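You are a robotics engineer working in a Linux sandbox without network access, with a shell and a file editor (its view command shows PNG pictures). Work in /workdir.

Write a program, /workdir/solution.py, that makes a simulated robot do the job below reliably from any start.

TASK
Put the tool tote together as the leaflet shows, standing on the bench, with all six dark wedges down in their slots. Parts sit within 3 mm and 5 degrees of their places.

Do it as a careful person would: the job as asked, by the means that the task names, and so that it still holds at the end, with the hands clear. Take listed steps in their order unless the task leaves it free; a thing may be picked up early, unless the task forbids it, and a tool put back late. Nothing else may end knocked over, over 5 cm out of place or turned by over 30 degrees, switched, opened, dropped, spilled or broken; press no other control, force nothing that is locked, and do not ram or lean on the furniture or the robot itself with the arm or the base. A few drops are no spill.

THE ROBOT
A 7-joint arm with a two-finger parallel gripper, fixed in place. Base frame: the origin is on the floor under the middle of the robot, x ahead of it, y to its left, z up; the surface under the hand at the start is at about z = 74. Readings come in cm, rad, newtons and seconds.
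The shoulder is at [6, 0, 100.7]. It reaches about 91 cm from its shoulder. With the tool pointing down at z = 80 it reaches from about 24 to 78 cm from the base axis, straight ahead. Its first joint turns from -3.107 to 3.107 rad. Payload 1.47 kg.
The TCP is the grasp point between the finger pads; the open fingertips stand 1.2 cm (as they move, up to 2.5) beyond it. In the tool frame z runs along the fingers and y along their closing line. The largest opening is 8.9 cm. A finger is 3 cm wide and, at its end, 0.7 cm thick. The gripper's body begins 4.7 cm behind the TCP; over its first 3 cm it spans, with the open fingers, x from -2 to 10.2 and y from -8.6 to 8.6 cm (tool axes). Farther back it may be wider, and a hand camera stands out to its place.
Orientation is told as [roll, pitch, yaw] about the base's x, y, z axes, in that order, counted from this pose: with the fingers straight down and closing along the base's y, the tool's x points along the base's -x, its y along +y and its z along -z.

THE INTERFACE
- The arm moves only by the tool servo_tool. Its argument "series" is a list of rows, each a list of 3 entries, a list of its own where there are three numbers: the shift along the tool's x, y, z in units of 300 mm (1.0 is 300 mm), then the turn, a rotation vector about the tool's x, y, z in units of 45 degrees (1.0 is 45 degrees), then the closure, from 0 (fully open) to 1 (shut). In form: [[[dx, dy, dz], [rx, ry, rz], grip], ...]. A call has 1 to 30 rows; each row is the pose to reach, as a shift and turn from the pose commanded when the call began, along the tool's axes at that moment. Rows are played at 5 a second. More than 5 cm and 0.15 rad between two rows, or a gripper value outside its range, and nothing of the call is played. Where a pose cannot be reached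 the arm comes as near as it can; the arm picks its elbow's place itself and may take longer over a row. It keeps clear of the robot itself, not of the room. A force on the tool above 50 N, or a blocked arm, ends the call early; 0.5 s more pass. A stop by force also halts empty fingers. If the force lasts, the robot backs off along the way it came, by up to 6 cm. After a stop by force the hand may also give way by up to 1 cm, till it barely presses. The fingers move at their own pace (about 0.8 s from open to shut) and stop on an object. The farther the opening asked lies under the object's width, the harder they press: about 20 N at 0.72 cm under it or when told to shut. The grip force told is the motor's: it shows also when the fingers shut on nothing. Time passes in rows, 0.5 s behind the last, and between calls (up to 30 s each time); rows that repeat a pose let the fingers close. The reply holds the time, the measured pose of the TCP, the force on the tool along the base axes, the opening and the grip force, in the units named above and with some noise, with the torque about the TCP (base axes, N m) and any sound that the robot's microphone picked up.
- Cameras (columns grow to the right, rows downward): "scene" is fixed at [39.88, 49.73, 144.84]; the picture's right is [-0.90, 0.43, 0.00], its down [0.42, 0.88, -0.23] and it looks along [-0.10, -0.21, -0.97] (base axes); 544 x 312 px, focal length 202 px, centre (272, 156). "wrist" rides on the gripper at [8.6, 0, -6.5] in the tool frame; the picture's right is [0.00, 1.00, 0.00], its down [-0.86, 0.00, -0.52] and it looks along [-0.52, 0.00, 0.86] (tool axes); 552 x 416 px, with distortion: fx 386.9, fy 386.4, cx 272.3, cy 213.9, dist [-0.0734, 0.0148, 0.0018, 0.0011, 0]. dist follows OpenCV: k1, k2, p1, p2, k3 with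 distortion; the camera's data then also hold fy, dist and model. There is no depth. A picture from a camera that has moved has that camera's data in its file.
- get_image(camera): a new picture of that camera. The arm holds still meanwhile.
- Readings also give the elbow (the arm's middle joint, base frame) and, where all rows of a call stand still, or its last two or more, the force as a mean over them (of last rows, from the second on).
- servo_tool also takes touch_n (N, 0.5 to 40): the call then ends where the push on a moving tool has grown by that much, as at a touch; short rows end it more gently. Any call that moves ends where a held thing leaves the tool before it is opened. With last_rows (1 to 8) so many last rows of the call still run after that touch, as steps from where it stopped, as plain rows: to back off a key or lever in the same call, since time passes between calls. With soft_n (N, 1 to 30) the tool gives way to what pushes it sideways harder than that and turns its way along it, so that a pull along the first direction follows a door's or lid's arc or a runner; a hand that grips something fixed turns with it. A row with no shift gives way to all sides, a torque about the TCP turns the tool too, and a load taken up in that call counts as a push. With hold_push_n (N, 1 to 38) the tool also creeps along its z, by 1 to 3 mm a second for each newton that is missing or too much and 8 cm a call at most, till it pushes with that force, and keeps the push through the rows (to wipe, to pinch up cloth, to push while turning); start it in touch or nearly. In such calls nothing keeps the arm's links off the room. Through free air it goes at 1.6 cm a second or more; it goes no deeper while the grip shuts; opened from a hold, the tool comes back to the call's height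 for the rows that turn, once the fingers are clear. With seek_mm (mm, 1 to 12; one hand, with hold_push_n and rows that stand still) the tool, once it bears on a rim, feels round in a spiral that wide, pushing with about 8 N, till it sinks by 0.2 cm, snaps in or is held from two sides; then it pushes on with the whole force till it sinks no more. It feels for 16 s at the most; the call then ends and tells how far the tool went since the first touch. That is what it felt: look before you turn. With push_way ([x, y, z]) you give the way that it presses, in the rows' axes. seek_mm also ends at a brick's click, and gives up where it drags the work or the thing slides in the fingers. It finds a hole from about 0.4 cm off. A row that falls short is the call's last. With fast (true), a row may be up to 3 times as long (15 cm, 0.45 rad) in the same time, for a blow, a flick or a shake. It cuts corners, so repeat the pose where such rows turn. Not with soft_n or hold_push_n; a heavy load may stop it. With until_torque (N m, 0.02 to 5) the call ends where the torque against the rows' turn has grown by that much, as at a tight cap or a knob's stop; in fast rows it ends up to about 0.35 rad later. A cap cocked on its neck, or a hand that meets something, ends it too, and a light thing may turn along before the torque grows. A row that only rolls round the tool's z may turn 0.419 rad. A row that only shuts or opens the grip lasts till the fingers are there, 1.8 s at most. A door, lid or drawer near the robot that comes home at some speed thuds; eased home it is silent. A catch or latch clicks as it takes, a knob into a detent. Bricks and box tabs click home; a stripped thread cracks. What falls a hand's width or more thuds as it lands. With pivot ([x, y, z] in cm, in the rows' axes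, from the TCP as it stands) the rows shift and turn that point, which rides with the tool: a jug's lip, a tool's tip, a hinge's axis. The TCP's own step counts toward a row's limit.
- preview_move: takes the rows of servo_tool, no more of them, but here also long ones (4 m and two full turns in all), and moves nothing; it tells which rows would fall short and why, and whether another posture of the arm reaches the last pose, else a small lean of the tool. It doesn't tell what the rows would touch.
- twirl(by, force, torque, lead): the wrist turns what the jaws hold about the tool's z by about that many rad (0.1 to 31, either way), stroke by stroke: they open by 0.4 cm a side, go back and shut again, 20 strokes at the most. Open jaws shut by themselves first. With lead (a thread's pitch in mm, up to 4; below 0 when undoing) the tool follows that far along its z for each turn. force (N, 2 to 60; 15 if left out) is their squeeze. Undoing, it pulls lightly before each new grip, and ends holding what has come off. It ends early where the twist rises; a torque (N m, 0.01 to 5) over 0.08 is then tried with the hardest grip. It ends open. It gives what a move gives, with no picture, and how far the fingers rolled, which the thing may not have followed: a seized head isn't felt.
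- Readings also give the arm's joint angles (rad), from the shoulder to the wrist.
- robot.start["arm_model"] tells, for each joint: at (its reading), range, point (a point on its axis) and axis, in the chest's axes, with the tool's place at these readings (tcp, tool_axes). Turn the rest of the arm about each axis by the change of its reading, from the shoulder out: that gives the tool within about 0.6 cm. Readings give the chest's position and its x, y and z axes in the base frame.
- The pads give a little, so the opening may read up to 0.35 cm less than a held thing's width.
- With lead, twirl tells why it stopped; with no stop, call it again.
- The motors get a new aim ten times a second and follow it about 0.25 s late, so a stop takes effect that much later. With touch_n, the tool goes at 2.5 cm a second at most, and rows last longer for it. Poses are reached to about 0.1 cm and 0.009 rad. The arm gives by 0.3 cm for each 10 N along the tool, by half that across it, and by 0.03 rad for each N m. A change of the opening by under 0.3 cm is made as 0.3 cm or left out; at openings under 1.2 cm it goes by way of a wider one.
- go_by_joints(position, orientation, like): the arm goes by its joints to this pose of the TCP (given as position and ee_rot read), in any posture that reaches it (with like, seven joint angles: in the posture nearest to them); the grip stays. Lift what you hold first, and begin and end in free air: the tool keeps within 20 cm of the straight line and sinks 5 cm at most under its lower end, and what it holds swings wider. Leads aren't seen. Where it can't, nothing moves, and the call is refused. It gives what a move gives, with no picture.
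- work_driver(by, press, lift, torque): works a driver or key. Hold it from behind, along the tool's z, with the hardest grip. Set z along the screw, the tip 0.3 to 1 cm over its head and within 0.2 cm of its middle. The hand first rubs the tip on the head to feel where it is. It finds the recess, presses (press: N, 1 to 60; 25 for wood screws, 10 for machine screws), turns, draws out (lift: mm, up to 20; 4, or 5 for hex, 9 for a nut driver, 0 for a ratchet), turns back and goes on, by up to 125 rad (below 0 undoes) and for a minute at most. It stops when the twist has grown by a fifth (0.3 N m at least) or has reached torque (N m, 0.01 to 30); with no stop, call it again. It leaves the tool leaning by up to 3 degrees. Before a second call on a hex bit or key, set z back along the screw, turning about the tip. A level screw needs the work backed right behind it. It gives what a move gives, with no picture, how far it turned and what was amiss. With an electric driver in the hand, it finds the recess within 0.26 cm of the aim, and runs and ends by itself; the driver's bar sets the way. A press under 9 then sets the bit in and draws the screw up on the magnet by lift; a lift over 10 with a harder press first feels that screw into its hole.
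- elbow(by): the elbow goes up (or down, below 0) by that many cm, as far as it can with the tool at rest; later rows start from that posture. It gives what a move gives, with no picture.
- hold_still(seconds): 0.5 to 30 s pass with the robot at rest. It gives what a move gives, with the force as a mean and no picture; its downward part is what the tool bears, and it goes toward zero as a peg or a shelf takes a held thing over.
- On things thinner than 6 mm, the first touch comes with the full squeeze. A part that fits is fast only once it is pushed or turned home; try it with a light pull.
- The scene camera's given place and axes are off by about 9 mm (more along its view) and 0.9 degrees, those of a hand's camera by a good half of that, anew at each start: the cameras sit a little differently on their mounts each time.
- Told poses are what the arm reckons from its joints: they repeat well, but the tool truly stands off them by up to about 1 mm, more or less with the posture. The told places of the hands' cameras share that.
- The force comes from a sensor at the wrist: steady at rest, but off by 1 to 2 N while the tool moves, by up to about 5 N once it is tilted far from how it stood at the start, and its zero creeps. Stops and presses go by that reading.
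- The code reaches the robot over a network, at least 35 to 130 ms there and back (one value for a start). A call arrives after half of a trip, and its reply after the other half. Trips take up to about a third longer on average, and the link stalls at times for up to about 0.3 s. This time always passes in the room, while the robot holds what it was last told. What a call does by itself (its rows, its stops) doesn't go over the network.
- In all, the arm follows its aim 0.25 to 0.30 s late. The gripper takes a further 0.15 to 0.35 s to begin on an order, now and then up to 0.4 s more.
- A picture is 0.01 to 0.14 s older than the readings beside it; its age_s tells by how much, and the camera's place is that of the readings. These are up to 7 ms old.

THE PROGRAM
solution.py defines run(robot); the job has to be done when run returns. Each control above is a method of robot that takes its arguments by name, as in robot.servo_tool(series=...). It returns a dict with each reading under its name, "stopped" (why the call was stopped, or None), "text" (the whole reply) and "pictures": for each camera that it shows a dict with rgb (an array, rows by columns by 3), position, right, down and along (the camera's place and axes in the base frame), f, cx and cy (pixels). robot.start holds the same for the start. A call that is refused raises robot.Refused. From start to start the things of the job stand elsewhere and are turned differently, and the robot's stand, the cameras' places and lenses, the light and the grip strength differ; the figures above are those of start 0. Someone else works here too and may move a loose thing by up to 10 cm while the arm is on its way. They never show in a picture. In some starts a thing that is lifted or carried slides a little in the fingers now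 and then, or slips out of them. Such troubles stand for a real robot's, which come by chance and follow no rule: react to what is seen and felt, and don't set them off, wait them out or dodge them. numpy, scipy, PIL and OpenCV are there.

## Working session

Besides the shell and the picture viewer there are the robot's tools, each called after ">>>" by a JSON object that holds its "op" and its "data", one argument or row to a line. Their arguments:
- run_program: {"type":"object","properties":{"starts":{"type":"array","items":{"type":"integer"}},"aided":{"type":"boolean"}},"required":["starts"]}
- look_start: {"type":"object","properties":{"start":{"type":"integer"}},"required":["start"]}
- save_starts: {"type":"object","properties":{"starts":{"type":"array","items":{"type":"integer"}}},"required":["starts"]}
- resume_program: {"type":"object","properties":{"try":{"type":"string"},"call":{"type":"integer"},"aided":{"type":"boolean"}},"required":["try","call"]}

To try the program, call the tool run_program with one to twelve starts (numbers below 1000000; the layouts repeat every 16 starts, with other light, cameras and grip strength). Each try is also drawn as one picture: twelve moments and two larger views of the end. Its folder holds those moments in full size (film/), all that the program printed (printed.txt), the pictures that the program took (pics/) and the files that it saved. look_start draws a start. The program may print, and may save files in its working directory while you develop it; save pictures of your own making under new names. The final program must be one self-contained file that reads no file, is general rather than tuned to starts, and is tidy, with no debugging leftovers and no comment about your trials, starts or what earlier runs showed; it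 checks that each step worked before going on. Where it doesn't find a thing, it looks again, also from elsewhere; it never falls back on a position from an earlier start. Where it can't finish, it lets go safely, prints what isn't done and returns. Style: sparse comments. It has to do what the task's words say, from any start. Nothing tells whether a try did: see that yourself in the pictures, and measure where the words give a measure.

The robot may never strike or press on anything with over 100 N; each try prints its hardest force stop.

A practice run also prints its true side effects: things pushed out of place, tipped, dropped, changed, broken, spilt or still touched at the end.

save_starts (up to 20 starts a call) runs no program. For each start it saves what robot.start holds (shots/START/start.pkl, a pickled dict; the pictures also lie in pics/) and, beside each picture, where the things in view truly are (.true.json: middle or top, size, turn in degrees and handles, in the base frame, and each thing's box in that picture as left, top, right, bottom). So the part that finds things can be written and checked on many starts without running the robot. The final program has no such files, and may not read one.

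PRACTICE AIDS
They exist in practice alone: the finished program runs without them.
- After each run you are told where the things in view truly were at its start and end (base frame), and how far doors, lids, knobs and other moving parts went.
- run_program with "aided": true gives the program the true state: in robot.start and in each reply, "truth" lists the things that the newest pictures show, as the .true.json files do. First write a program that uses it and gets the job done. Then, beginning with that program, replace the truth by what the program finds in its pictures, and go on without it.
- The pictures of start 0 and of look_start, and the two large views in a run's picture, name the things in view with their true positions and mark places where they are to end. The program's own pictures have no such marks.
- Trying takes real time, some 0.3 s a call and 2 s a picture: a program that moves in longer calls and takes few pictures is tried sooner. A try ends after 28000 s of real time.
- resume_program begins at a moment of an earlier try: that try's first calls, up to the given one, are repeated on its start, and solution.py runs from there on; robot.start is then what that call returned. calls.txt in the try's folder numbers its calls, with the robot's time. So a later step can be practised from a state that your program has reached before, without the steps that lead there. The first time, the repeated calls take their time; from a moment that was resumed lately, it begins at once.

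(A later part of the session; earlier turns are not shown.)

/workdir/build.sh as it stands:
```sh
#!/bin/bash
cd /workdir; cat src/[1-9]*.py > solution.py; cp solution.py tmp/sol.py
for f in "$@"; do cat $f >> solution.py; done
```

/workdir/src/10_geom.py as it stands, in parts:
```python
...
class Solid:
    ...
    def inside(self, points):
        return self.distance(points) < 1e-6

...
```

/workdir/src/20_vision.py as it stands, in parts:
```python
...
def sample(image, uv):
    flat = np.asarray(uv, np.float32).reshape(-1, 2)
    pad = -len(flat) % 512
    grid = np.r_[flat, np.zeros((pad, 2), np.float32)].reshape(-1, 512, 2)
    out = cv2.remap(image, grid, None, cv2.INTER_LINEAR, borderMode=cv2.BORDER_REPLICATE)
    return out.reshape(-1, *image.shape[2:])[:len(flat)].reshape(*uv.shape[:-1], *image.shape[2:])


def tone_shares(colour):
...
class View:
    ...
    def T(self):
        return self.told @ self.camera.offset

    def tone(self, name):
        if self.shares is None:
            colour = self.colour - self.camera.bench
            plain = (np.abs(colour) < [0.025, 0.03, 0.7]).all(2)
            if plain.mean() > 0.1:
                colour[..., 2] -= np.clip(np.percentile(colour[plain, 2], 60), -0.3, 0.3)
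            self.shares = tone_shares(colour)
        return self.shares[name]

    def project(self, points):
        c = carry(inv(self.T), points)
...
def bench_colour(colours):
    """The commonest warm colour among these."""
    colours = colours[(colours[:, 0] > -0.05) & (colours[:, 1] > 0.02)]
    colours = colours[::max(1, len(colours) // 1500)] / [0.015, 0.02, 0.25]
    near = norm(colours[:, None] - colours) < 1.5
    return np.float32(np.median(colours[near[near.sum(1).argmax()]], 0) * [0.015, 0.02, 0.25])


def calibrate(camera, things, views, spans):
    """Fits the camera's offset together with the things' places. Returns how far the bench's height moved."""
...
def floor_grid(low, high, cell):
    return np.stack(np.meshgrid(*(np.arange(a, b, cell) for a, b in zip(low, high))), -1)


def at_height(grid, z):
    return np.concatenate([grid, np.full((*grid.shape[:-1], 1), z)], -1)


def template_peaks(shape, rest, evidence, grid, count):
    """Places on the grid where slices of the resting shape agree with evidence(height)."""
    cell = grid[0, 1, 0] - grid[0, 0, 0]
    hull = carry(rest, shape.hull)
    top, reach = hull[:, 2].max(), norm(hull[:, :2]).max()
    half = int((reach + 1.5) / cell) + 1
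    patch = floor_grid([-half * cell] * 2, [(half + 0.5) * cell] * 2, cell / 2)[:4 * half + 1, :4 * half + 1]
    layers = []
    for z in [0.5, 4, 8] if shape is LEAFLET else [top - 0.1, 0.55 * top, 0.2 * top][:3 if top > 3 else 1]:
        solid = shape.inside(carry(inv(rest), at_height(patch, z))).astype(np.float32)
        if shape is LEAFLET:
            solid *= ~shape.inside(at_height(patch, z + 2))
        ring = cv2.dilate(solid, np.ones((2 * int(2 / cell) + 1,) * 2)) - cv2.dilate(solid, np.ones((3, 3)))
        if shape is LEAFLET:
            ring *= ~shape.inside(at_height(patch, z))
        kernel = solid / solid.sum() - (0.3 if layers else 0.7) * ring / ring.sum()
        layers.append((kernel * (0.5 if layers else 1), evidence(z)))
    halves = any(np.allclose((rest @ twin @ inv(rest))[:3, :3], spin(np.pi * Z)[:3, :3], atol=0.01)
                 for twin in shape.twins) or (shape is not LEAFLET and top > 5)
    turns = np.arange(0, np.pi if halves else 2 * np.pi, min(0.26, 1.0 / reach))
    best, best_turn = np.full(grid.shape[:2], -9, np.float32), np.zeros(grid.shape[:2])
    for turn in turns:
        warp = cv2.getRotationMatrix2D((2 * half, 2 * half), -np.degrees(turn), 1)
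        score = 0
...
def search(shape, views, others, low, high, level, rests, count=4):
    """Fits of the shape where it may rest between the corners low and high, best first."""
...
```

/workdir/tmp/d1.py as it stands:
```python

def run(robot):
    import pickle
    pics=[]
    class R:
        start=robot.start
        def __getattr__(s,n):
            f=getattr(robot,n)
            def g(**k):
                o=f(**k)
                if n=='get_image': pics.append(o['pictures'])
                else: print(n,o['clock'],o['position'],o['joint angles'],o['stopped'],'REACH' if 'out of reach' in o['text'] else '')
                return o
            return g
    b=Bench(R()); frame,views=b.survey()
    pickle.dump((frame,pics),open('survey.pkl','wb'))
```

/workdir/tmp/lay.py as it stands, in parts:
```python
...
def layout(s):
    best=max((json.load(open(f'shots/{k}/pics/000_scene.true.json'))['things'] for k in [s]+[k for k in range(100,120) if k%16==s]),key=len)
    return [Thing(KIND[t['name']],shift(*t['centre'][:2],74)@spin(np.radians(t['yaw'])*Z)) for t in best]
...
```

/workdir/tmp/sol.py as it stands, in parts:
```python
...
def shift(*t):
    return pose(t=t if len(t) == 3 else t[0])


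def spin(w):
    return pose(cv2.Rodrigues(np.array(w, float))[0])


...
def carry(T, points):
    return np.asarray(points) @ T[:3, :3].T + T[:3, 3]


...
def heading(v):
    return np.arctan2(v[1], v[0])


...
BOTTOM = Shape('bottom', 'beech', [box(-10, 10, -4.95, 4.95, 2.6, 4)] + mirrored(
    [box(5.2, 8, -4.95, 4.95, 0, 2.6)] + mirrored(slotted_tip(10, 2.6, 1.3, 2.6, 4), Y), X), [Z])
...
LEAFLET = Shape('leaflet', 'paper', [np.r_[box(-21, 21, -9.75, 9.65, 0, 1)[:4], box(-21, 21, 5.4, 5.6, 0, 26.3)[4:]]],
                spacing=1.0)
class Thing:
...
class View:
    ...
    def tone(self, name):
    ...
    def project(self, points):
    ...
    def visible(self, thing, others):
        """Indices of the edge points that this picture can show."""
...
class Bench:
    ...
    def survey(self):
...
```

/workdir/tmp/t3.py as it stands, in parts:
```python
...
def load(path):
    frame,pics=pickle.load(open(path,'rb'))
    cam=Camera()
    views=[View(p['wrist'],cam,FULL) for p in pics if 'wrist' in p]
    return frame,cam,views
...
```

>>> {"op": "run_program", "data": {
  "starts": [1,2,4,8,9,10,12]
}}

```text
start 1: the program ran to its end; ended at 52 s after 22 calls; force stops 0; side effects: none; picture: runs/015_start1/film.png
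truly, at the start (base frame, cm): tote bottom middle [55.5, 32.8, 76.0], turned -56.0 degrees; tote end middle [44.4, 55.4, 82.2], turned -46.0 degrees; tote end middle [78.9, 22.1, 82.2], turned 137.0 degrees; grooved side middle [38.9, 56.9, 76.7], turned 41.0 degrees; grooved side middle [76.1, 8.9, 76.7], turned 42.0 degrees; tote divider middle [32.5, 57.8, 76.0], turned 39.0 degrees; tote divider middle [85.7, 5.3, 76.0], turned 48.0 degrees; handle bar middle [72.9, 23.8, 74.8], turned -136.0 degrees; tusk wedge middle [66.1, 46.4, 76.1], turned 43.0 degrees; tusk wedge middle [33.5, 42.6, 76.1], turned -71.0 degrees; tusk wedge middle [53.1, 50.2, 76.1], turned 44.0 degrees; tusk wedge middle [29.6, 33.5, 76.1], turned -119.0 degrees; tusk wedge middle [67.6, 12.7, 76.1], turned 130.0 degrees; tusk wedge middle [65.6, 38.5, 76.1], turned -12.0 degrees
truly, at the end (base frame, cm): tote bottom middle [55.5, 32.8, 76.0], turned -56.0 degrees; tote end middle [44.4, 55.4, 82.2], turned -46.0 degrees; tote end middle [78.9, 22.1, 82.2], turned 137.0 degrees; grooved side middle [38.9, 56.9, 76.7], turned 41.0 degrees; grooved side middle [76.1, 8.9, 76.7], turned 42.0 degrees; tote divider middle [32.5, 57.8, 76.0], turned 39.0 degrees; tote divider middle [85.7, 5.3, 76.0], turned 48.0 degrees; handle bar middle [72.9, 23.8, 74.8], turned -136.0 degrees; tusk wedge middle [66.1, 46.4, 76.1], turned 43.0 degrees; tusk wedge middle [33.5, 42.6, 76.1], turned -71.0 degrees; tusk wedge middle [53.1, 50.2, 76.1], turned 44.0 degrees; tusk wedge middle [29.6, 33.5, 76.1], turned -119.0 degrees; tusk wedge middle [67.6, 12.7, 76.1], turned 130.0 degrees; tusk wedge middle [65.6, 38.5, 76.1], turned -12.0 degrees; key stand middle [46.8, 22.8, 75.4], turned -45.0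 degrees
servo_tool 0.8 [44.71, -11.88, 107.68] [-0.759, -0.274, 0.394, 1.986, 0.106, 1.41, 2.747] None 
go_by_joints 7.9 [40.53, 23.89, 108.99] [0.59, -0.197, 0.016, 1.899, 0.0, 1.44, -2.243] None 
servo_tool 11.4 [43.11, 36.0, 105.14] [0.688, 0.014, 0.173, 1.829, -0.237, 1.175, -2.028] None 
servo_tool 15.9 [60.07, 19.87, 110.58] [0.351, 0.394, 0.003, 1.124, -0.002, 1.62, -2.323] None 
servo_tool 20.4 [64.99, 12.65, 105.65] [0.215, 0.438, -0.129, 1.227, 0.278, 1.466, -1.503] None 
servo_tool 25.4 [53.09, 39.73, 105.72] [0.604, 0.442, 0.023, 1.227, 0.206, 1.405, -1.271] None 
servo_tool 31.1 [49.34, 29.84, 106.33] [0.653, -0.164, -0.045, 2.105, -0.021, 0.754, 0.028] None 
servo_tool 31.9 [49.35, 29.85, 106.31] [0.653, -0.164, -0.045, 2.105, -0.021, 0.754, 0.028] None 
servo_tool 37.6 [59.98, 30.23, 105.72] [0.728, 0.447, -0.197, 1.232, -0.122, 1.382, 1.178] None 
servo_tool 42.6 [37.82, 49.76, 105.76] [1.093, 0.363, -0.005, 1.335, -0.222, 1.407, 1.433] None 
servo_tool 47.1 [43.29, 42.92, 110.69] [0.96, 0.365, -0.152, 1.169, 0.063, 1.607, 2.229] None 
servo_tool 51.7 [53.46, 21.83, 105.1] [0.648, 0.047, -0.318, 1.791, 0.262, 1.201, 1.958] None

start 2: the program ran to its end; ended at 46 s after 22 calls; force stops 0; side effects: none; picture: runs/015_start2/film.png
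truly, at the start (base frame, cm): tote bottom middle [45.6, 49.3, 76.0], turned 129.0 degrees; tote end middle [31.6, 62.6, 82.2], turned -58.0 degrees; tote end middle [65.7, 28.5, 82.2], turned 149.0 degrees; grooved side middle [24.5, 71.0, 76.7], turned 46.0 degrees; grooved side middle [72.3, 22.2, 76.7], turned 60.0 degrees; tote divider middle [17.0, 49.8, 76.0], turned 161.0 degrees; tote divider middle [78.3, 4.9, 76.0], turned -125.0 degrees; handle bar middle [41.5, 34.1, 74.8], turned -31.0 degrees; tusk wedge middle [25.3, 64.6, 76.1], turned 127.0 degrees; tusk wedge middle [29.2, 47.3, 76.1], turned -89.0 degrees; tusk wedge middle [57.5, 33.2, 76.1], turned -151.0 degrees; tusk wedge middle [25.0, 54.5, 76.1], turned 25.0 degrees; tusk wedge middle [64.2, 39.0, 76.1], turned -61.0 degrees; tusk wedge middle [54.6, 16.5, 76.1], turned -71.0 degrees; key stand middle [32.7, 29.9, 75.4], turned -45.0 degrees
truly, at the end (base frame, cm): tote bottom middle [45.6, 49.3, 76.0], turned 129.0 degrees; tote end middle [31.6, 62.6, 82.2], turned -58.0 degrees; tote end middle [65.7, 28.5, 82.2], turned 149.0 degrees; grooved side middle [24.5, 71.0, 76.7], turned 46.0 degrees; grooved side middle [72.3, 22.2, 76.7], turned 60.0 degrees; tote divider middle [17.0, 49.8, 76.0], turned 161.0 degrees; tote divider middle [78.3, 4.9, 76.0], turned -125.0 degrees; handle bar middle [41.5, 34.1, 74.8], turned -31.0 degrees; tusk wedge middle [25.3, 64.6, 76.1], turned 127.0 degrees; tusk wedge middle [29.2, 47.3, 76.1], turned -89.0 degrees; tusk wedge middle [57.5, 33.2, 76.1], turned -151.0 degrees; tusk wedge middle [25.0, 54.5, 76.1], turned 25.0 degrees; tusk wedge middle [64.2, 39.0, 76.1], turned -61.0 degrees; key stand middle [32.7, 29.9, 75.4], turned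 -45.0 degrees; leaflet middle [70.5, 60.1, 87.3], turned -51.0 degrees
servo_tool 1.0 [17.0, 33.19, 107.09] [1.264, -0.438, -0.01, 2.166, -0.003, 1.414, -1.887] None 
go_by_joints 3.6 [31.75, 33.12, 109.03] [0.897, -0.199, 0.012, 1.901, 0.0, 1.44, -2.241] None 
servo_tool 8.2 [32.6, 50.53, 105.1] [1.037, 0.257, 0.171, 1.515, -0.293, 1.314, -1.777] None 
servo_tool 12.6 [50.61, 35.61, 110.56] [0.648, 0.375, 0.04, 1.152, -0.017, 1.614, -2.061] None 
servo_tool 17.3 [55.99, 28.73, 105.64] [0.52, 0.272, -0.096, 1.473, 0.243, 1.328, -1.264] None 
servo_tool 22.1 [42.26, 54.93, 105.65] [0.895, 0.602, 0.04, 0.99, 0.171, 1.435, -1.026] None 
servo_tool 27.8 [40.14, 46.1, 106.56] [1.087, 0.03, -0.12, 1.859, -0.141, 0.874, 0.251] None 
servo_tool 29.4 [39.19, 44.75, 106.32] [1.087, -0.045, -0.113, 1.969, -0.185, 0.806, 0.414] None 
servo_tool 34.9 [49.81, 45.97, 105.66] [1.072, 0.6, -0.311, 1.002, -0.044, 1.513, 1.361] None 
servo_tool 38.5 [34.56, 54.96, 110.62] [1.166, 0.705, -0.197, 0.632, 0.134, 1.812, 1.679] None 
servo_tool 43.0 [34.11, 49.2, 105.08] [1.232, 0.159, -0.272, 1.67, 0.253, 1.154, 2.227] None 
servo_tool 46.3 [43.87, 37.12, 105.1] [1.079, 0.028, -0.382, 1.827, 0.218, 1.117, 2.265] None

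start 4: the program ran to its end; ended at 53 s after 24 calls; force stops 0; side effects: none; picture: runs/015_start4/film.png
truly, at the start (base frame, cm): tote bottom middle [43.8, 39.4, 76.0], turned -65.0 degrees; tote end middle [30.3, 53.0, 82.2], turned -47.0 degrees; tote end middle [67.0, 20.7, 82.2], turned 131.0 degrees; grooved side middle [25.3, 57.3, 76.7], turned 58.0 degrees; grooved side middle [74.0, 17.6, 76.7], turned 43.0 degrees; tote divider middle [9.0, 47.8, 76.0], turned 63.0 degrees; tote divider middle [55.0, 10.8, 76.0], turned -137.0 degrees; handle bar middle [28.1, 29.2, 74.8], turned 141.0 degrees; tusk wedge middle [13.1, 32.5, 76.1], turned 177.0 degrees; tusk wedge middle [17.6, 44.2, 76.1], turned 76.0 degrees; tusk wedge middle [30.7, 34.4, 76.1], turned 61.0 degrees; tusk wedge middle [35.6, 29.7, 76.1], turned 93.0 degrees; tusk wedge middle [45.8, 19.4, 76.1], turned -152.0 degrees; tusk wedge middle [47.8, 0.9, 76.1], turned -156.0 degrees; key stand middle [29.1, 19.2, 75.4], turned -45.0 degrees
truly, at the end (base frame, cm): tote bottom middle [43.8, 39.4, 76.0], turned -65.0 degrees; tote end middle [30.3, 53.0, 82.2], turned -47.0 degrees; tote end middle [67.0, 20.7, 82.2], turned 131.0 degrees; grooved side middle [25.3, 57.3, 76.7], turned 58.0 degrees; grooved side middle [74.0, 17.6, 76.7], turned 43.0 degrees; tote divider middle [9.0, 47.8, 76.0], turned 63.0 degrees; tote divider middle [55.0, 10.8, 76.0], turned -137.0 degrees; handle bar middle [28.1, 29.2, 74.8], turned 141.0 degrees; tusk wedge middle [13.1, 32.5, 76.1], turned 177.0 degrees; tusk wedge middle [17.6, 44.2, 76.1], turned 76.0 degrees; tusk wedge middle [30.7, 34.4, 76.1], turned 61.0 degrees; tusk wedge middle [35.6, 29.7, 76.1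], turned 93.0 degrees; tusk wedge middle [45.8, 19.4, 76.1], turned -152.0 degrees; key stand middle [29.1, 19.2, 75.4], turned -45.0 degrees; leaflet middle [61.1, 57.5, 87.3], turned -38.0 degrees
servo_tool 1.4 [45.64, 7.4, 107.01] [1.504, -0.604, -0.99, 1.984, -0.496, 1.524, -2.51] None 
go_by_joints 4.0 [34.75, 30.65, 108.95] [0.82, -0.195, -0.002, 1.899, -0.002, 1.438, -2.241] None 
servo_tool 8.3 [32.62, 44.67, 105.13] [0.96, 0.12, 0.199, 1.677, -0.286, 1.346, -1.546] None 
servo_tool 12.7 [45.99, 25.43, 110.72] [0.623, -0.007, -0.052, 1.648, -0.007, 1.499, -1.901] None 
servo_tool 17.5 [49.2, 17.32, 105.76] [0.459, -0.143, -0.157, 1.974, 0.185, 1.204, -1.121] None 
servo_tool 22.4 [43.11, 46.27, 105.76] [0.796, 0.276, 0.045, 1.48, 0.159, 1.243, -0.869] None 
servo_tool 28.2 [38.34, 38.14, 106.47] [0.855, -0.194, 0.08, 2.089, -0.23, 0.911, 0.527] None 
servo_tool 29.9 [37.49, 37.21, 106.34] [0.836, -0.257, 0.106, 2.169, -0.264, 0.862, 0.696] None 
servo_tool 35.7 [55.78, 27.18, 110.72] [0.553, 0.361, -0.077, 1.169, 0.033, 1.614, 1.3] None 
servo_tool 41.5 [30.25, 59.15, 105.72] [1.26, 0.784, 0.031, 0.653, -0.25, 1.752, 1.758] None 
servo_tool 42.5 [30.26, 59.13, 105.73] [1.26, 0.782, 0.031, 0.654, -0.248, 1.752, 1.758] None 
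servo_tool 48.3 [33.85, 42.88, 105.13] [1.002, -0.065, -0.061, 1.939, 0.159, 1.056, 2.492] None 
servo_tool 49.1 [33.82, 42.89, 105.14] [1.002, -0.065, -0.061, 1.937, 0.159, 1.056, 2.492] None 
servo_tool 52.5 [39.84, 28.65, 105.17] [0.909, -0.302, -0.239, 2.168, 0.073, 1.047, 2.559] None

start 8: the program ran to its end; ended at 47 s after 22 calls; force stops 0; side effects: none; picture: runs/015_start8/film.png
truly, at the start (base frame, cm): tote bottom middle [51.7, 41.2, 76.0], turned 110.0 degrees; tote end middle [36.0, 53.1, 82.2], turned -47.0 degrees; tote end middle [72.7, 21.8, 82.2], turned 135.0 degrees; grooved side middle [33.9, 59.7, 76.7], turned 49.0 degrees; grooved side middle [72.3, 13.2, 76.7], turned 43.0 degrees; tote divider middle [28.3, 61.6, 76.0], turned -154.0 degrees; tote divider middle [70.6, 0.0, 76.0], turned -88.0 degrees; handle bar middle [46.4, 24.8, 74.8], turned -50.0 degrees; tusk wedge middle [55.1, 9.4, 76.1], turned -169.0 degrees; tusk wedge middle [61.8, 12.3, 76.1], turned -22.0 degrees; tusk wedge middle [30.8, 41.4, 76.1], turned -43.0 degrees; tusk wedge middle [60.4, 19.1, 76.1], turned -146.0 degrees; tusk wedge middle [57.4, 3.9, 76.1], turned -135.0 degrees; tusk wedge middle [74.0, 8.1, 76.1], turned 73.0 degrees; key stand middle [39.7, 22.8, 75.4], turned -45.0 degrees
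truly, at the end (base frame, cm): tote bottom middle [51.7, 41.2, 76.0], turned 110.0 degrees; tote end middle [36.0, 53.1, 82.2], turned -47.0 degrees; tote end middle [72.7, 21.8, 82.2], turned 135.0 degrees; grooved side middle [33.9, 59.7, 76.7], turned 49.0 degrees; grooved side middle [72.3, 13.2, 76.7], turned 43.0 degrees; tote divider middle [28.3, 61.6, 76.0], turned -154.0 degrees; tote divider middle [70.6, 0.0, 76.0], turned -88.0 degrees; handle bar middle [46.4, 24.8, 74.8], turned -50.0 degrees; tusk wedge middle [30.8, 41.4, 76.1], turned -43.0 degrees; key stand middle [39.7, 22.8, 75.4], turned -45.0 degrees; leaflet middle [77.5, 49.4, 87.3], turned -40.0 degrees
servo_tool 0.8 [39.15, -0.25, 107.66] [1.424, -1.018, -0.82, 2.128, -0.688, 1.787, -2.403] None 
go_by_joints 4.0 [37.81, 27.29, 109.08] [0.707, -0.199, 0.002, 1.899, 0.002, 1.44, -2.243] None 
servo_tool 8.6 [42.82, 46.26, 104.98] [0.892, 0.374, 0.14, 1.344, -0.307, 1.41, -1.634] None 
servo_tool 13.0 [54.76, 26.08, 110.57] [0.483, 0.291, 0.014, 1.274, -0.012, 1.574, -1.899] None 
servo_tool 17.7 [57.5, 17.85, 105.61] [0.368, 0.129, -0.12, 1.669, 0.218, 1.241, -1.108] None 
servo_tool 22.7 [53.46, 47.05, 105.58] [0.707, 0.623, 0.024, 0.965, 0.159, 1.414, -0.887] None 
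servo_tool 28.4 [48.76, 39.7, 106.5] [0.96, 0.086, -0.164, 1.782, -0.194, 0.932, 0.41] None 
servo_tool 30.2 [47.11, 38.51, 106.17] [0.976, -0.007, -0.157, 1.918, -0.276, 0.855, 0.644] None 
servo_tool 35.6 [57.46, 36.05, 105.63] [0.894, 0.618, -0.347, 0.974, -0.028, 1.562, 1.489] None 
servo_tool 39.7 [39.86, 47.03, 110.52] [1.147, 0.428, -0.302, 1.094, 0.127, 1.635, 2.251] None 
servo_tool 43.3 [43.88, 44.37, 104.96] [1.115, 0.204, -0.344, 1.625, 0.246, 1.134, 2.388] None 
servo_tool 46.6 [48.9, 29.76, 105.07] [0.991, -0.028, -0.436, 1.897, 0.152, 1.061, 2.478] None

start 9: the program ran to its end; ended at 49 s after 23 calls; force stops 0; side effects: none; picture: runs/015_start9/film.png
truly, at the start (base frame, cm): tote bottom middle [53.1, -9.2, 76.0], turned 117.0 degrees; tote end middle [51.0, 15.3, 82.2], turned -89.0 degrees; tote end middle [51.0, -30.4, 82.2], turned 108.0 degrees; grooved side middle [38.1, 23.0, 76.7], turned -4.0 degrees; grooved side middle [54.0, -39.4, 76.7], turned -1.0 degrees; tote divider middle [47.5, 9.4, 76.0], turned 14.0 degrees; tote divider middle [50.8, -43.9, 76.0], turned 16.0 degrees; handle bar middle [38.6, -20.0, 74.8], turned -91.0 degrees; tusk wedge middle [32.8, 15.0, 76.1], turned -46.0 degrees; tusk wedge middle [39.1, 9.6, 76.1], turned 137.0 degrees; tusk wedge middle [28.5, -35.9, 76.1], turned 124.0 degrees; tusk wedge middle [34.1, -18.4, 76.1], turned -144.0 degrees; tusk wedge middle [34.3, 10.5, 76.1], turned 82.0 degrees; tusk wedge middle [35.5, -44.8, 76.1], turned -35.0 degrees
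truly, at the end (base frame, cm): tote bottom middle [53.1, -9.2, 76.0], turned 117.0 degrees; tote end middle [51.0, 15.3, 82.2], turned -89.0 degrees; tote end middle [51.0, -30.4, 82.2], turned 108.0 degrees; grooved side middle [38.1, 23.0, 76.7], turned -4.0 degrees; grooved side middle [54.0, -39.4, 76.7], turned -1.0 degrees; tote divider middle [47.5, 9.4, 76.0], turned 14.0 degrees; tote divider middle [50.8, -43.9, 76.0], turned 16.0 degrees; handle bar middle [38.6, -20.0, 74.8], turned -91.0 degrees; tusk wedge middle [32.8, 15.0, 76.1], turned -46.0 degrees; tusk wedge middle [39.1, 9.6, 76.1], turned 137.0 degrees; tusk wedge middle [28.5, -35.9, 76.1], turned 124.0 degrees; tusk wedge middle [34.1, -18.4, 76.1], turned -144.0 degrees; tusk wedge middle [34.3, 10.5, 76.1], turned 82.0 degrees; tusk wedge middle [35.5, -44.8, 76.1], turned -35.0 degrees; leaflet middle [77.9, -10.4, 87.3], turned -91.0 degrees; key stand middle [29.2, -7.0, 75.4], turned -90.0 degrees
servo_tool 0.8 [43.59, 30.63, 109.55] [0.632, 0.026, 0.052, 1.641, -0.002, 1.473, -2.457] None 
go_by_joints 3.2 [47.33, -7.36, 109.01] [-0.147, -0.201, -0.028, 1.904, -0.003, 1.435, -2.238] None 
servo_tool 6.8 [46.31, 4.68, 105.08] [0.019, -0.384, 0.173, 2.229, -0.15, 1.136, -2.208] None 
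servo_tool 11.6 [61.07, -17.8, 110.52] [-0.274, 0.408, -0.054, 1.107, 0.017, 1.625, -2.466] None 
servo_tool 15.4 [59.89, -30.37, 105.66] [-0.545, 0.74, -0.122, 0.717, 0.281, 1.798, -2.025] None 
servo_tool 21.2 [49.92, 9.32, 110.57] [0.073, -0.089, 0.129, 1.74, 0.009, 1.496, -1.532] None 
servo_tool 22.2 [49.94, 9.3, 110.6] [0.073, -0.087, 0.127, 1.738, 0.01, 1.496, -1.532] None 
servo_tool 27.8 [46.77, -11.29, 106.3] [-0.239, -0.424, -0.157, 2.286, 0.311, 1.004, -0.977] None 
servo_tool 33.5 [56.0, -12.27, 105.77] [-0.326, -0.033, 0.11, 1.873, -0.068, 1.114, 0.414] None 
servo_tool 35.2 [57.37, -12.3, 105.65] [-0.312, 0.014, 0.124, 1.822, -0.133, 1.122, 0.604] None 
servo_tool 40.1 [38.05, 10.03, 105.74] [-0.037, -0.663, 0.337, 2.379, 0.063, 1.23, 0.684] None 
servo_tool 44.9 [42.52, 2.55, 110.61] [-0.37, -0.393, 0.337, 2.004, 0.138, 1.517, 1.484] None 
servo_tool 49.3 [49.76, -19.72, 105.1] [-0.588, 0.052, 0.049, 1.744, 0.241, 1.426, 1.26] None

start 10: the program ran to its end; ended at 53 s after 25 calls; force stops 0; side effects: none; picture: runs/015_start10/film.png
truly, at the start (base frame, cm): tote bottom middle [39.9, 39.6, 76.0], turned -37.0 degrees; tote end middle [27.4, 57.5, 82.2], turned -15.0 degrees; tote end middle [59.8, 31.9, 82.2], turned 143.0 degrees; grooved side middle [28.2, 71.8, 76.7], turned 33.0 degrees; grooved side middle [57.4, 16.5, 76.7], turned 34.0 degrees; tote divider middle [13.6, 60.6, 76.0], turned -28.0 degrees; tote divider middle [83.4, 26.7, 76.0], turned 77.0 degrees; handle bar middle [29.5, 35.5, 74.8], turned -45.0 degrees; tusk wedge middle [37.9, 61.5, 76.1], turned 36.0 degrees; tusk wedge middle [9.5, 50.1, 76.1], turned 171.0 degrees; tusk wedge middle [41.0, 11.7, 76.1], turned 127.0 degrees; tusk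 wedge middle [54.3, 42.1, 76.1], turned -14.0 degrees; tusk wedge middle [38.7, 15.5, 76.1], turned -136.0 degrees; tusk wedge middle [9.1, 44.3, 76.1], turned 109.0 degrees; key stand middle [25.6, 29.9, 75.4], turned -45.0 degrees
truly, at the end (base frame, cm): tote bottom middle [39.9, 39.6, 76.0], turned -37.0 degrees; tote end middle [27.4, 57.5, 82.2], turned -15.0 degrees; tote end middle [59.8, 31.9, 82.2], turned 143.0 degrees; grooved side middle [28.2, 71.8, 76.7], turned 33.0 degrees; grooved side middle [57.4, 16.5, 76.7], turned 34.0 degrees; tote divider middle [13.6, 60.6, 76.0], turned -28.0 degrees; tote divider middle [83.4, 26.7, 76.0], turned 77.0 degrees; handle bar middle [29.5, 35.5, 74.8], turned -45.0 degrees; tusk wedge middle [37.9, 61.5, 76.1], turned 36.0 degrees; tusk wedge middle [9.5, 50.1, 76.1], turned 171.0 degrees; tusk wedge middle [41.0, 11.7, 76.1], turned 127.0 degrees; tusk wedge middle [54.3, 42.1, 76.1], turned -14.0 degrees; tusk wedge middle [38.7, 15.5, 76.1], turned -136.0 degrees; tusk wedge middle [9.1, 44.3, 76.1], turned 109.0 degrees; key stand middle [25.6, 29.9, 75.4], turned -45.0 degrees
servo_tool 0.8 [8.53, 48.57, 106.95] [1.506, 0.024, 0.012, 1.719, 0.0, 1.398, -1.623] None 
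go_by_joints 3.7 [33.72, 31.54, 109.06] [0.843, -0.199, 0.005, 1.901, 0.002, 1.436, -2.246] None 
servo_tool 8.1 [27.6, 36.9, 105.0] [0.934, -0.286, 0.19, 2.14, -0.176, 1.159, -2.063] None 
servo_tool 12.8 [48.27, 25.93, 110.54] [0.648, 0.07, -0.099, 1.564, 0.0, 1.506, -2.391] None 
servo_tool 17.3 [54.9, 20.25, 105.65] [0.499, 0.171, -0.227, 1.595, 0.265, 1.393, -1.616] None 
servo_tool 23.0 [30.01, 52.74, 110.52] [1.114, 0.429, 0.049, 1.072, -0.024, 1.649, -0.99] None 
servo_tool 24.0 [29.98, 52.75, 110.53] [1.112, 0.429, 0.049, 1.072, -0.023, 1.649, -0.99] None 
servo_tool 29.7 [35.29, 32.59, 106.22] [0.92, -0.468, -0.073, 2.372, -0.042, 0.796, 0.01] None 
servo_tool 30.4 [35.28, 32.59, 106.21] [0.92, -0.468, -0.073, 2.372, -0.042, 0.798, 0.01] None 
servo_tool 36.1 [56.22, 32.04, 110.52] [0.675, 0.517, -0.19, 0.946, 0.098, 1.691, 0.862] None 
servo_tool 36.9 [56.2, 32.04, 110.51] [0.675, 0.517, -0.19, 0.948, 0.098, 1.691, 0.862] None 
servo_tool 42.6 [18.88, 48.77, 105.62] [1.288, 0.058, 0.131, 1.737, -0.239, 1.332, 1.513] None 
servo_tool 43.6 [18.9, 48.79, 105.62] [1.286, 0.059, 0.131, 1.735, -0.239, 1.332, 1.511] None 
servo_tool 48.1 [25.99, 43.63, 110.55] [1.127, 0.016, 0.014, 1.625, 0.003, 1.501, 2.279] None 
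servo_tool 52.8 [41.26, 26.1, 105.05] [0.934, -0.246, -0.37, 2.084, 0.157, 1.178, 1.953] None

start 12: the program ran to its end; ended at 51 s after 24 calls; force stops 0; side effects: none; picture: runs/015_start12/film.png
truly, at the start (base frame, cm): tote bottom middle [44.9, 37.1, 76.0], turned 123.0 degrees; tote end middle [25.6, 51.9, 82.2], turned -51.0 degrees; tote end middle [55.5, 13.3, 82.2], turned 125.0 degrees; grooved side middle [21.8, 54.9, 76.7], turned 45.0 degrees; grooved side middle [64.1, 10.9, 76.7], turned 43.0 degrees; tote divider middle [21.8, 64.0, 76.0], turned -135.0 degrees; tote divider middle [74.2, 2.4, 76.0], turned 180.0 degrees; handle bar middle [34.0, 30.9, 74.8], turned -52.0 degrees; tusk wedge middle [14.3, 38.6, 76.1], turned -133.0 degrees; tusk wedge middle [24.0, 17.5, 76.1], turned 175.0 degrees; tusk wedge middle [44.4, 15.3, 76.1], turned 126.0 degrees; tusk wedge middle [45.0, 1.4, 76.1], turned 143.0 degrees; tusk wedge middle [66.3, 19.5, 76.1], turned -77.0 degrees; tusk wedge middle [51.0, 0.6, 76.1], turned -144.0 degrees; key stand middle [29.1, 19.2, 75.4], turned -45.0 degrees
truly, at the end (base frame, cm): tote bottom middle [44.9, 37.1, 76.0], turned 123.0 degrees; tote end middle [25.6, 51.9, 82.2], turned -51.0 degrees; tote end middle [55.5, 13.3, 82.2], turned 125.0 degrees; grooved side middle [21.8, 54.9, 76.7], turned 45.0 degrees; grooved side middle [64.1, 10.9, 76.7], turned 43.0 degrees; tote divider middle [21.8, 64.0, 76.0], turned -135.0 degrees; tote divider middle [74.2, 2.4, 76.0], turned 180.0 degrees; handle bar middle [34.0, 30.9, 74.8], turned -52.0 degrees; tusk wedge middle [14.3, 38.6, 76.1], turned -133.0 degrees; tusk wedge middle [24.0, 17.5, 76.1], turned 175.0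 degrees; tusk wedge middle [44.4, 15.3, 76.1], turned 126.0 degrees; tusk wedge middle [45.0, 1.4, 76.1], turned 143.0 degrees; tusk wedge middle [66.3, 19.5, 76.1], turned -77.0 degrees; key stand middle [29.1, 19.2, 75.4], turned -45.0 degrees; leaflet middle [55.6, 58.6, 87.3], turned -37.0 degrees
servo_tool 0.8 [39.75, 10.11, 110.93] [1.353, -0.632, -0.726, 2.014, -0.403, 1.623, -2.429] None 
go_by_joints 3.1 [36.07, 29.28, 108.94] [0.77, -0.194, 0.003, 1.897, -0.002, 1.443, -2.241] None 
servo_tool 7.2 [33.5, 41.02, 105.22] [0.88, -0.014, 0.209, 1.845, -0.257, 1.251, -1.738] None 
servo_tool 11.7 [49.32, 23.71, 110.71] [0.559, 0.058, -0.059, 1.574, 0.002, 1.501, -2.103] None 
servo_tool 16.4 [53.7, 16.18, 105.67] [0.414, 0.019, -0.183, 1.791, 0.229, 1.272, -1.333] None 
servo_tool 21.5 [43.74, 44.01, 105.85] [0.703, 0.248, 0.101, 1.511, 0.173, 1.264, -1.042] None 
servo_tool 27.2 [39.92, 35.05, 106.49] [0.766, -0.267, 0.072, 2.178, -0.131, 0.836, 0.295] None 
servo_tool 28.6 [39.29, 34.37, 106.35] [0.747, -0.312, 0.093, 2.234, -0.147, 0.803, 0.401] None 
servo_tool 34.3 [58.83, 26.81, 110.67] [0.497, 0.489, -0.056, 0.981, 0.04, 1.674, 1.131] None 
servo_tool 35.1 [58.81, 26.83, 110.68] [0.497, 0.487, -0.056, 0.981, 0.038, 1.672, 1.131] None 
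servo_tool 40.8 [29.3, 55.18, 105.94] [1.176, 0.466, 0.124, 1.168, -0.278, 1.536, 1.684] None 
servo_tool 41.8 [29.29, 55.17, 105.97] [1.176, 0.466, 0.124, 1.169, -0.276, 1.536, 1.682] None 
servo_tool 46.1 [34.05, 47.86, 110.61] [1.054, 0.291, -0.019, 1.274, 0.007, 1.567, 2.515] None 
servo_tool 50.6 [42.78, 26.16, 104.98] [0.829, -0.246, -0.267, 2.112, 0.134, 1.091, 2.292] None
```

```bash
cd /workdir
cat > tmp/t4.py <<'E'
from sol import *
from lay import layout
from t3 import load,draw
frame,cam,views=load('runs/014_start6/survey.pkl')
cam.bench=np.float32([0.05663284,0.10720605,5.0850143]); cam.offset=shift(.437,.013,-.346)@spin([0.00825136,0.01448915,-0.00697287])
th=[t for t in layout(6) if t.shape is LEAFLET]
ims=[]
for v in [views[i] for i in (0,5,8)]:
    im=v.image[...,::-1].astype(np.uint8).copy(); t=th[0]
    for p in v.project(carry(t.T,t.shape.edges[v.visible(t,th)]))[0].round().astype(int): cv2.circle(im,tuple(p),1,(0,0,255),-1)
    ims.append(np.vstack([im,cv2.cvtColor((v.tone('paper')*255).astype(np.uint8),8)]))
cv2.imwrite('tmp/v.png',np.hstack(ims))
E
python3 tmp/t4.py
```

```text
(no output)
```

View /workdir/tmp/v.png

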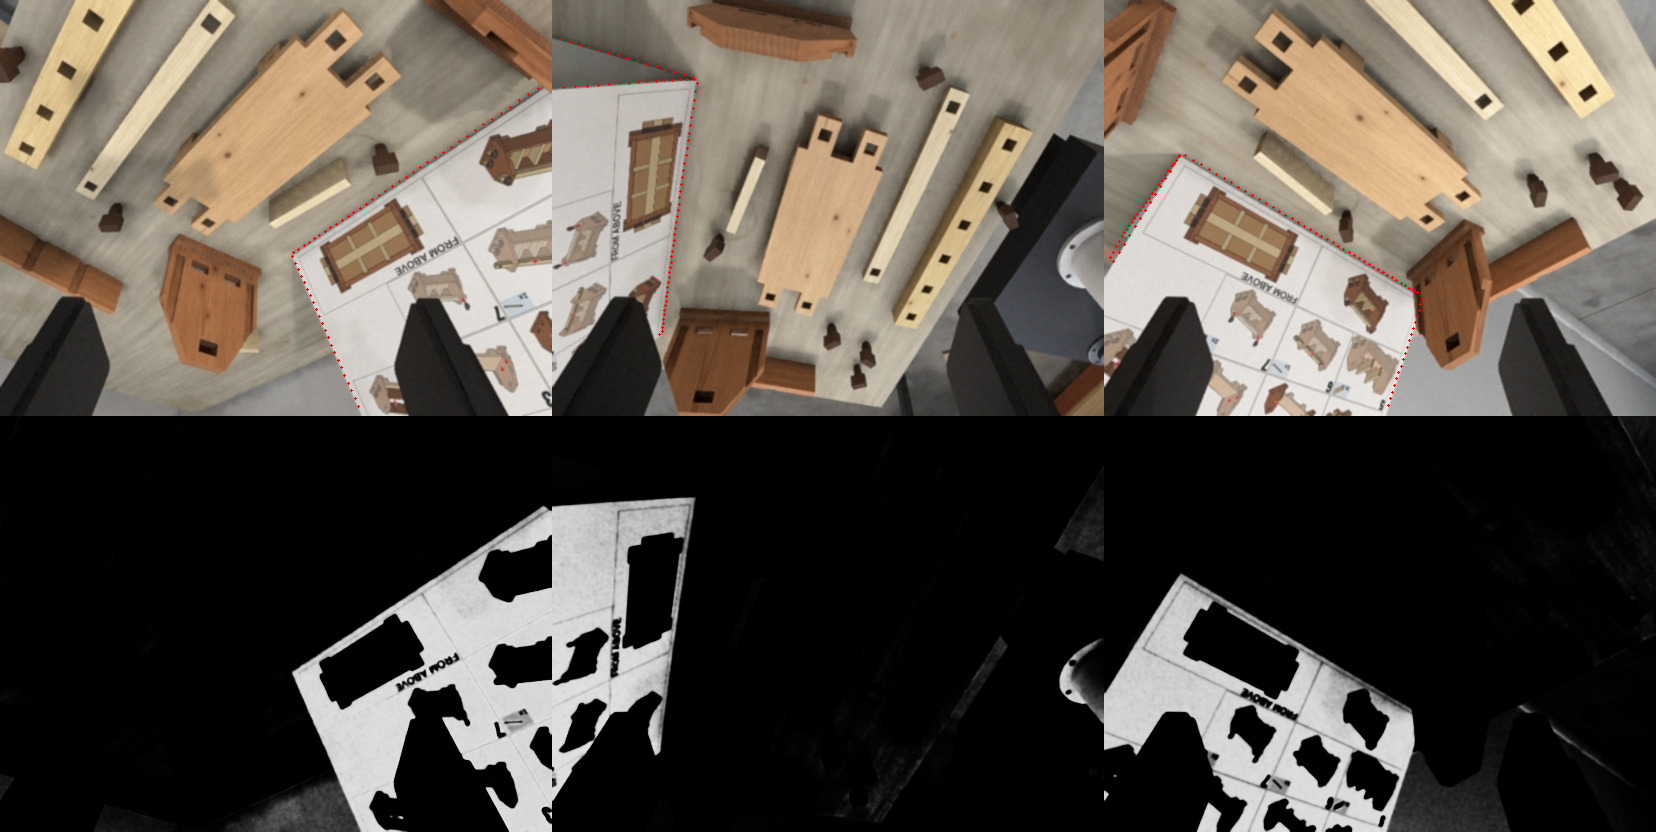

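```bash
cd /workdir && python3 - <<'E'
p='src/20_vision.py'; s=open(p).read()
s=s.replace("""            self.shares = tone_shares(colour)
""","""            self.shares = tone_shares(colour)
            self.shares['paper'] = cv2.morphologyEx(  # the drawings on it count as paper
                self.shares['paper'], cv2.MORPH_CLOSE, cv2.getStructuringElement(cv2.MORPH_CROSS, (91, 91)))
""")
open(p,'w').write(s)
E
./build.sh tmp/d1.py; cat > tmp/t4.py <<'E'
from sol import *
from t3 import load,draw
import glob
TR={2:(70.5,60.1,-51),4:(61.1,57.5,-38),8:(77.5,49.4,-40),9:(77.9,-10.4,-91),12:(55.6,58.6,-37)}
for p in sorted(glob.glob('runs/01[45]_*/survey.pkl')):
    s=int(p.split('start')[1].split('/')[0])
    frame,cam,views=load(p); level=74.
    grid=carry(frame,at_height(floor_grid((-15,-30),(15,30),1.0),0))
    cam.bench=bench_colour(np.concatenate([sample(v.colour,v.project(grid)[0])[v.project(grid)[1]] for v in views]))
    c=frame[:2,3]
    fits=search(BOTTOM,views,[],c-30,c+30,level,BOTTOM.rests[:1],2)
    things=[Thing(BOTTOM,fits[0].T)]
    level+=calibrate(cam,things,views,(16,14,12,10,8,6,5,4,3,2))
    fits=search(LEAFLET,views,things,c-60,c+60,level,LEAFLET.rests,4)
    print(s,TR.get(s),[(round(f.score,2),f.T[:2,3].round(1).tolist(),round(np.degrees(heading(f.T[:3,0])))) for f in fits])
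E
python3 tmp/t4.py | sed 's/np.float64//g'
```

```text
0 None [((0.48), [64.7, 63.5], -52), ((0.21), [69.7, 72.5], -90), ((0.2), [77.8, 72.6], 72), ((0.16), [67.8, 84.9], 0)]
6 None [((0.34), [74.6, 12.0], 89), ((0.26), [97.5, 25.9], -89), ((0.24), [85.5, 12.3], 1), ((0.19), [96.2, 17.8], -90)]
1 None [((0.54), [76.8, 57.9], -48), ((0.22), [85.1, 61.6], -162), ((0.13), [92.7, 47.0], -178), ((0.08), [86.0, 46.8], -179)]
10 None [((0.52), [60.5, 62.1], -40), ((0.17), [79.5, 61.0], -167), ((0.17), [60.8, 71.6], -145), ((0.14), [50.5, 76.0], 89)]
12 (55.6, 58.6, -37) [((0.36), [56.0, 58.9], 142), ((0.22), [57.3, 88.2], 1), ((0.21), [64.2, 88.3], 0), ((0.17), [58.1, 69.2], 1)]
2 (70.5, 60.1, -51) [((0.58), [70.7, 60.3], -51), ((0.21), [82.5, 61.4], 0), ((0.12), [70.6, 74.0], -145), ((0.09), [82.3, 52.2], -179)]
4 (61.1, 57.5, -38) [((0.18), [61.7, 70.1], 0), ((0.17), [66.7, 78.0], -90), ((0.17), [67.7, 90.4], 1), ((0.12), [60.8, 90.1], 0)]
8 (77.5, 49.4, -40) [((0.34), [77.3, 49.9], 140), ((0.22), [87.4, 78.8], -89), ((0.19), [83.5, 61.0], -90), ((0.12), [80.5, 68.9], 0)]
9 (77.9, -10.4, -91) [((0.53), [78.2, -10.3], -91), ((0.39), [78.0, -17.4], 89), ((0.34), [78.4, -3.3], 90), ((0.16), [103.2, -28.5], -91)]
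```

```bash
cd /workdir && python3 - <<'E'
p='src/20_vision.py'; s=open(p).read()
s=s.replace("""        if shape is LEAFLET:
            solid *= ~shape.inside(at_height(patch, z + 2))
""","")
s=s.replace("""            ring *= ~shape.inside(at_height(patch, z))
""","""            solid, ring = (part * (patch[..., 1] < 0.6 * z - 7) for part in (solid, ring))
""").replace("[0.5, 4, 8] if shape","[0.5, 3] if shape")
s=s.replace("(0.3 if layers else 0.7)","(0.3 if layers else 1 if shape is LEAFLET else 0.7)")
open(p,'w').write(s)
E
./build.sh tmp/d1.py; python3 tmp/t4.py | sed 's/np.float64//g'
```

```text
0 None [((0.41), [64.2, 63.6], -51), ((0.23), [73.7, 84.4], -179), ((0.15), [60.0, 84.7], -179), ((0.14), [66.6, 84.9], -178)]
6 None [((0.44), [74.6, 13.0], -91), ((0.24), [97.4, 17.8], 91), ((0.2), [97.1, 38.1], 90), ((0.15), [97.3, 44.5], 88)]
1 None [((0.51), [76.8, 57.9], -48), ((0.4), [81.1, 53.1], -48), ((0.36), [71.0, 64.3], -48), ((0.25), [96.8, 65.8], -162)]
10 None [((0.45), [59.7, 62.4], -40), ((0.35), [65.7, 57.4], -40), ((0.3), [54.0, 67.2], -40), ((0.24), [71.6, 80.0], -147)]
12 (55.6, 58.6, -37) [((0.52), [56.4, 58.4], -37), ((0.23), [64.2, 87.5], 180), ((0.23), [73.1, 87.7], -179), ((0.2), [56.9, 88.0], -179)]
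2 (70.5, 60.1, -51) [((0.58), [70.7, 60.3], -51), ((0.42), [65.3, 67.0], -51), ((0.12), [94.0, 59.4], 93), ((0.11), [94.3, 51.5], 88)]
4 (61.1, 57.5, -38) [((0.26), [73.7, 89.5], 179), ((0.14), [81.5, 90.3], -178), ((0.13), [66.7, 90.0], -179), ((0.11), [59.7, 90.1], -179)]
8 (77.5, 49.4, -40) [((0.38), [77.7, 49.4], -41), ((0.28), [99.4, 91.3], 178), ((0.11), [85.4, 91.0], -178), ((0.11), [92.1, 91.1], -179)]
9 (77.9, -10.4, -91) [((0.53), [78.2, -10.3], -91), ((0.41), [78.1, -17.3], -91), ((0.41), [78.3, -3.2], -91), ((0.21), [103.1, -31.5], 88)]
```

```bash
cd /workdir && cat > tmp/t5.py <<'E'
from sol import *
from t3 import load,draw
import sys
frame,cam,views=load(sys.argv[1])
grid=carry(frame,at_height(floor_grid((-15,-30),(15,30),1.0),0))
cam.bench=bench_colour(np.concatenate([sample(v.colour,v.project(grid)[0])[v.project(grid)[1]] for v in views]))
ims=[np.vstack([v.image[...,::-1].astype(np.uint8),cv2.cvtColor((v.tone(sys.argv[2])*255).astype(np.uint8),8)])[::2,::2] for v in [views[i] for i in (0,3,5,7,8)]]
cv2.imwrite('tmp/v.png',np.hstack(ims))
E
python3 tmp/t5.py runs/015_start4/survey.pkl paper
```

```text
(no output)
```

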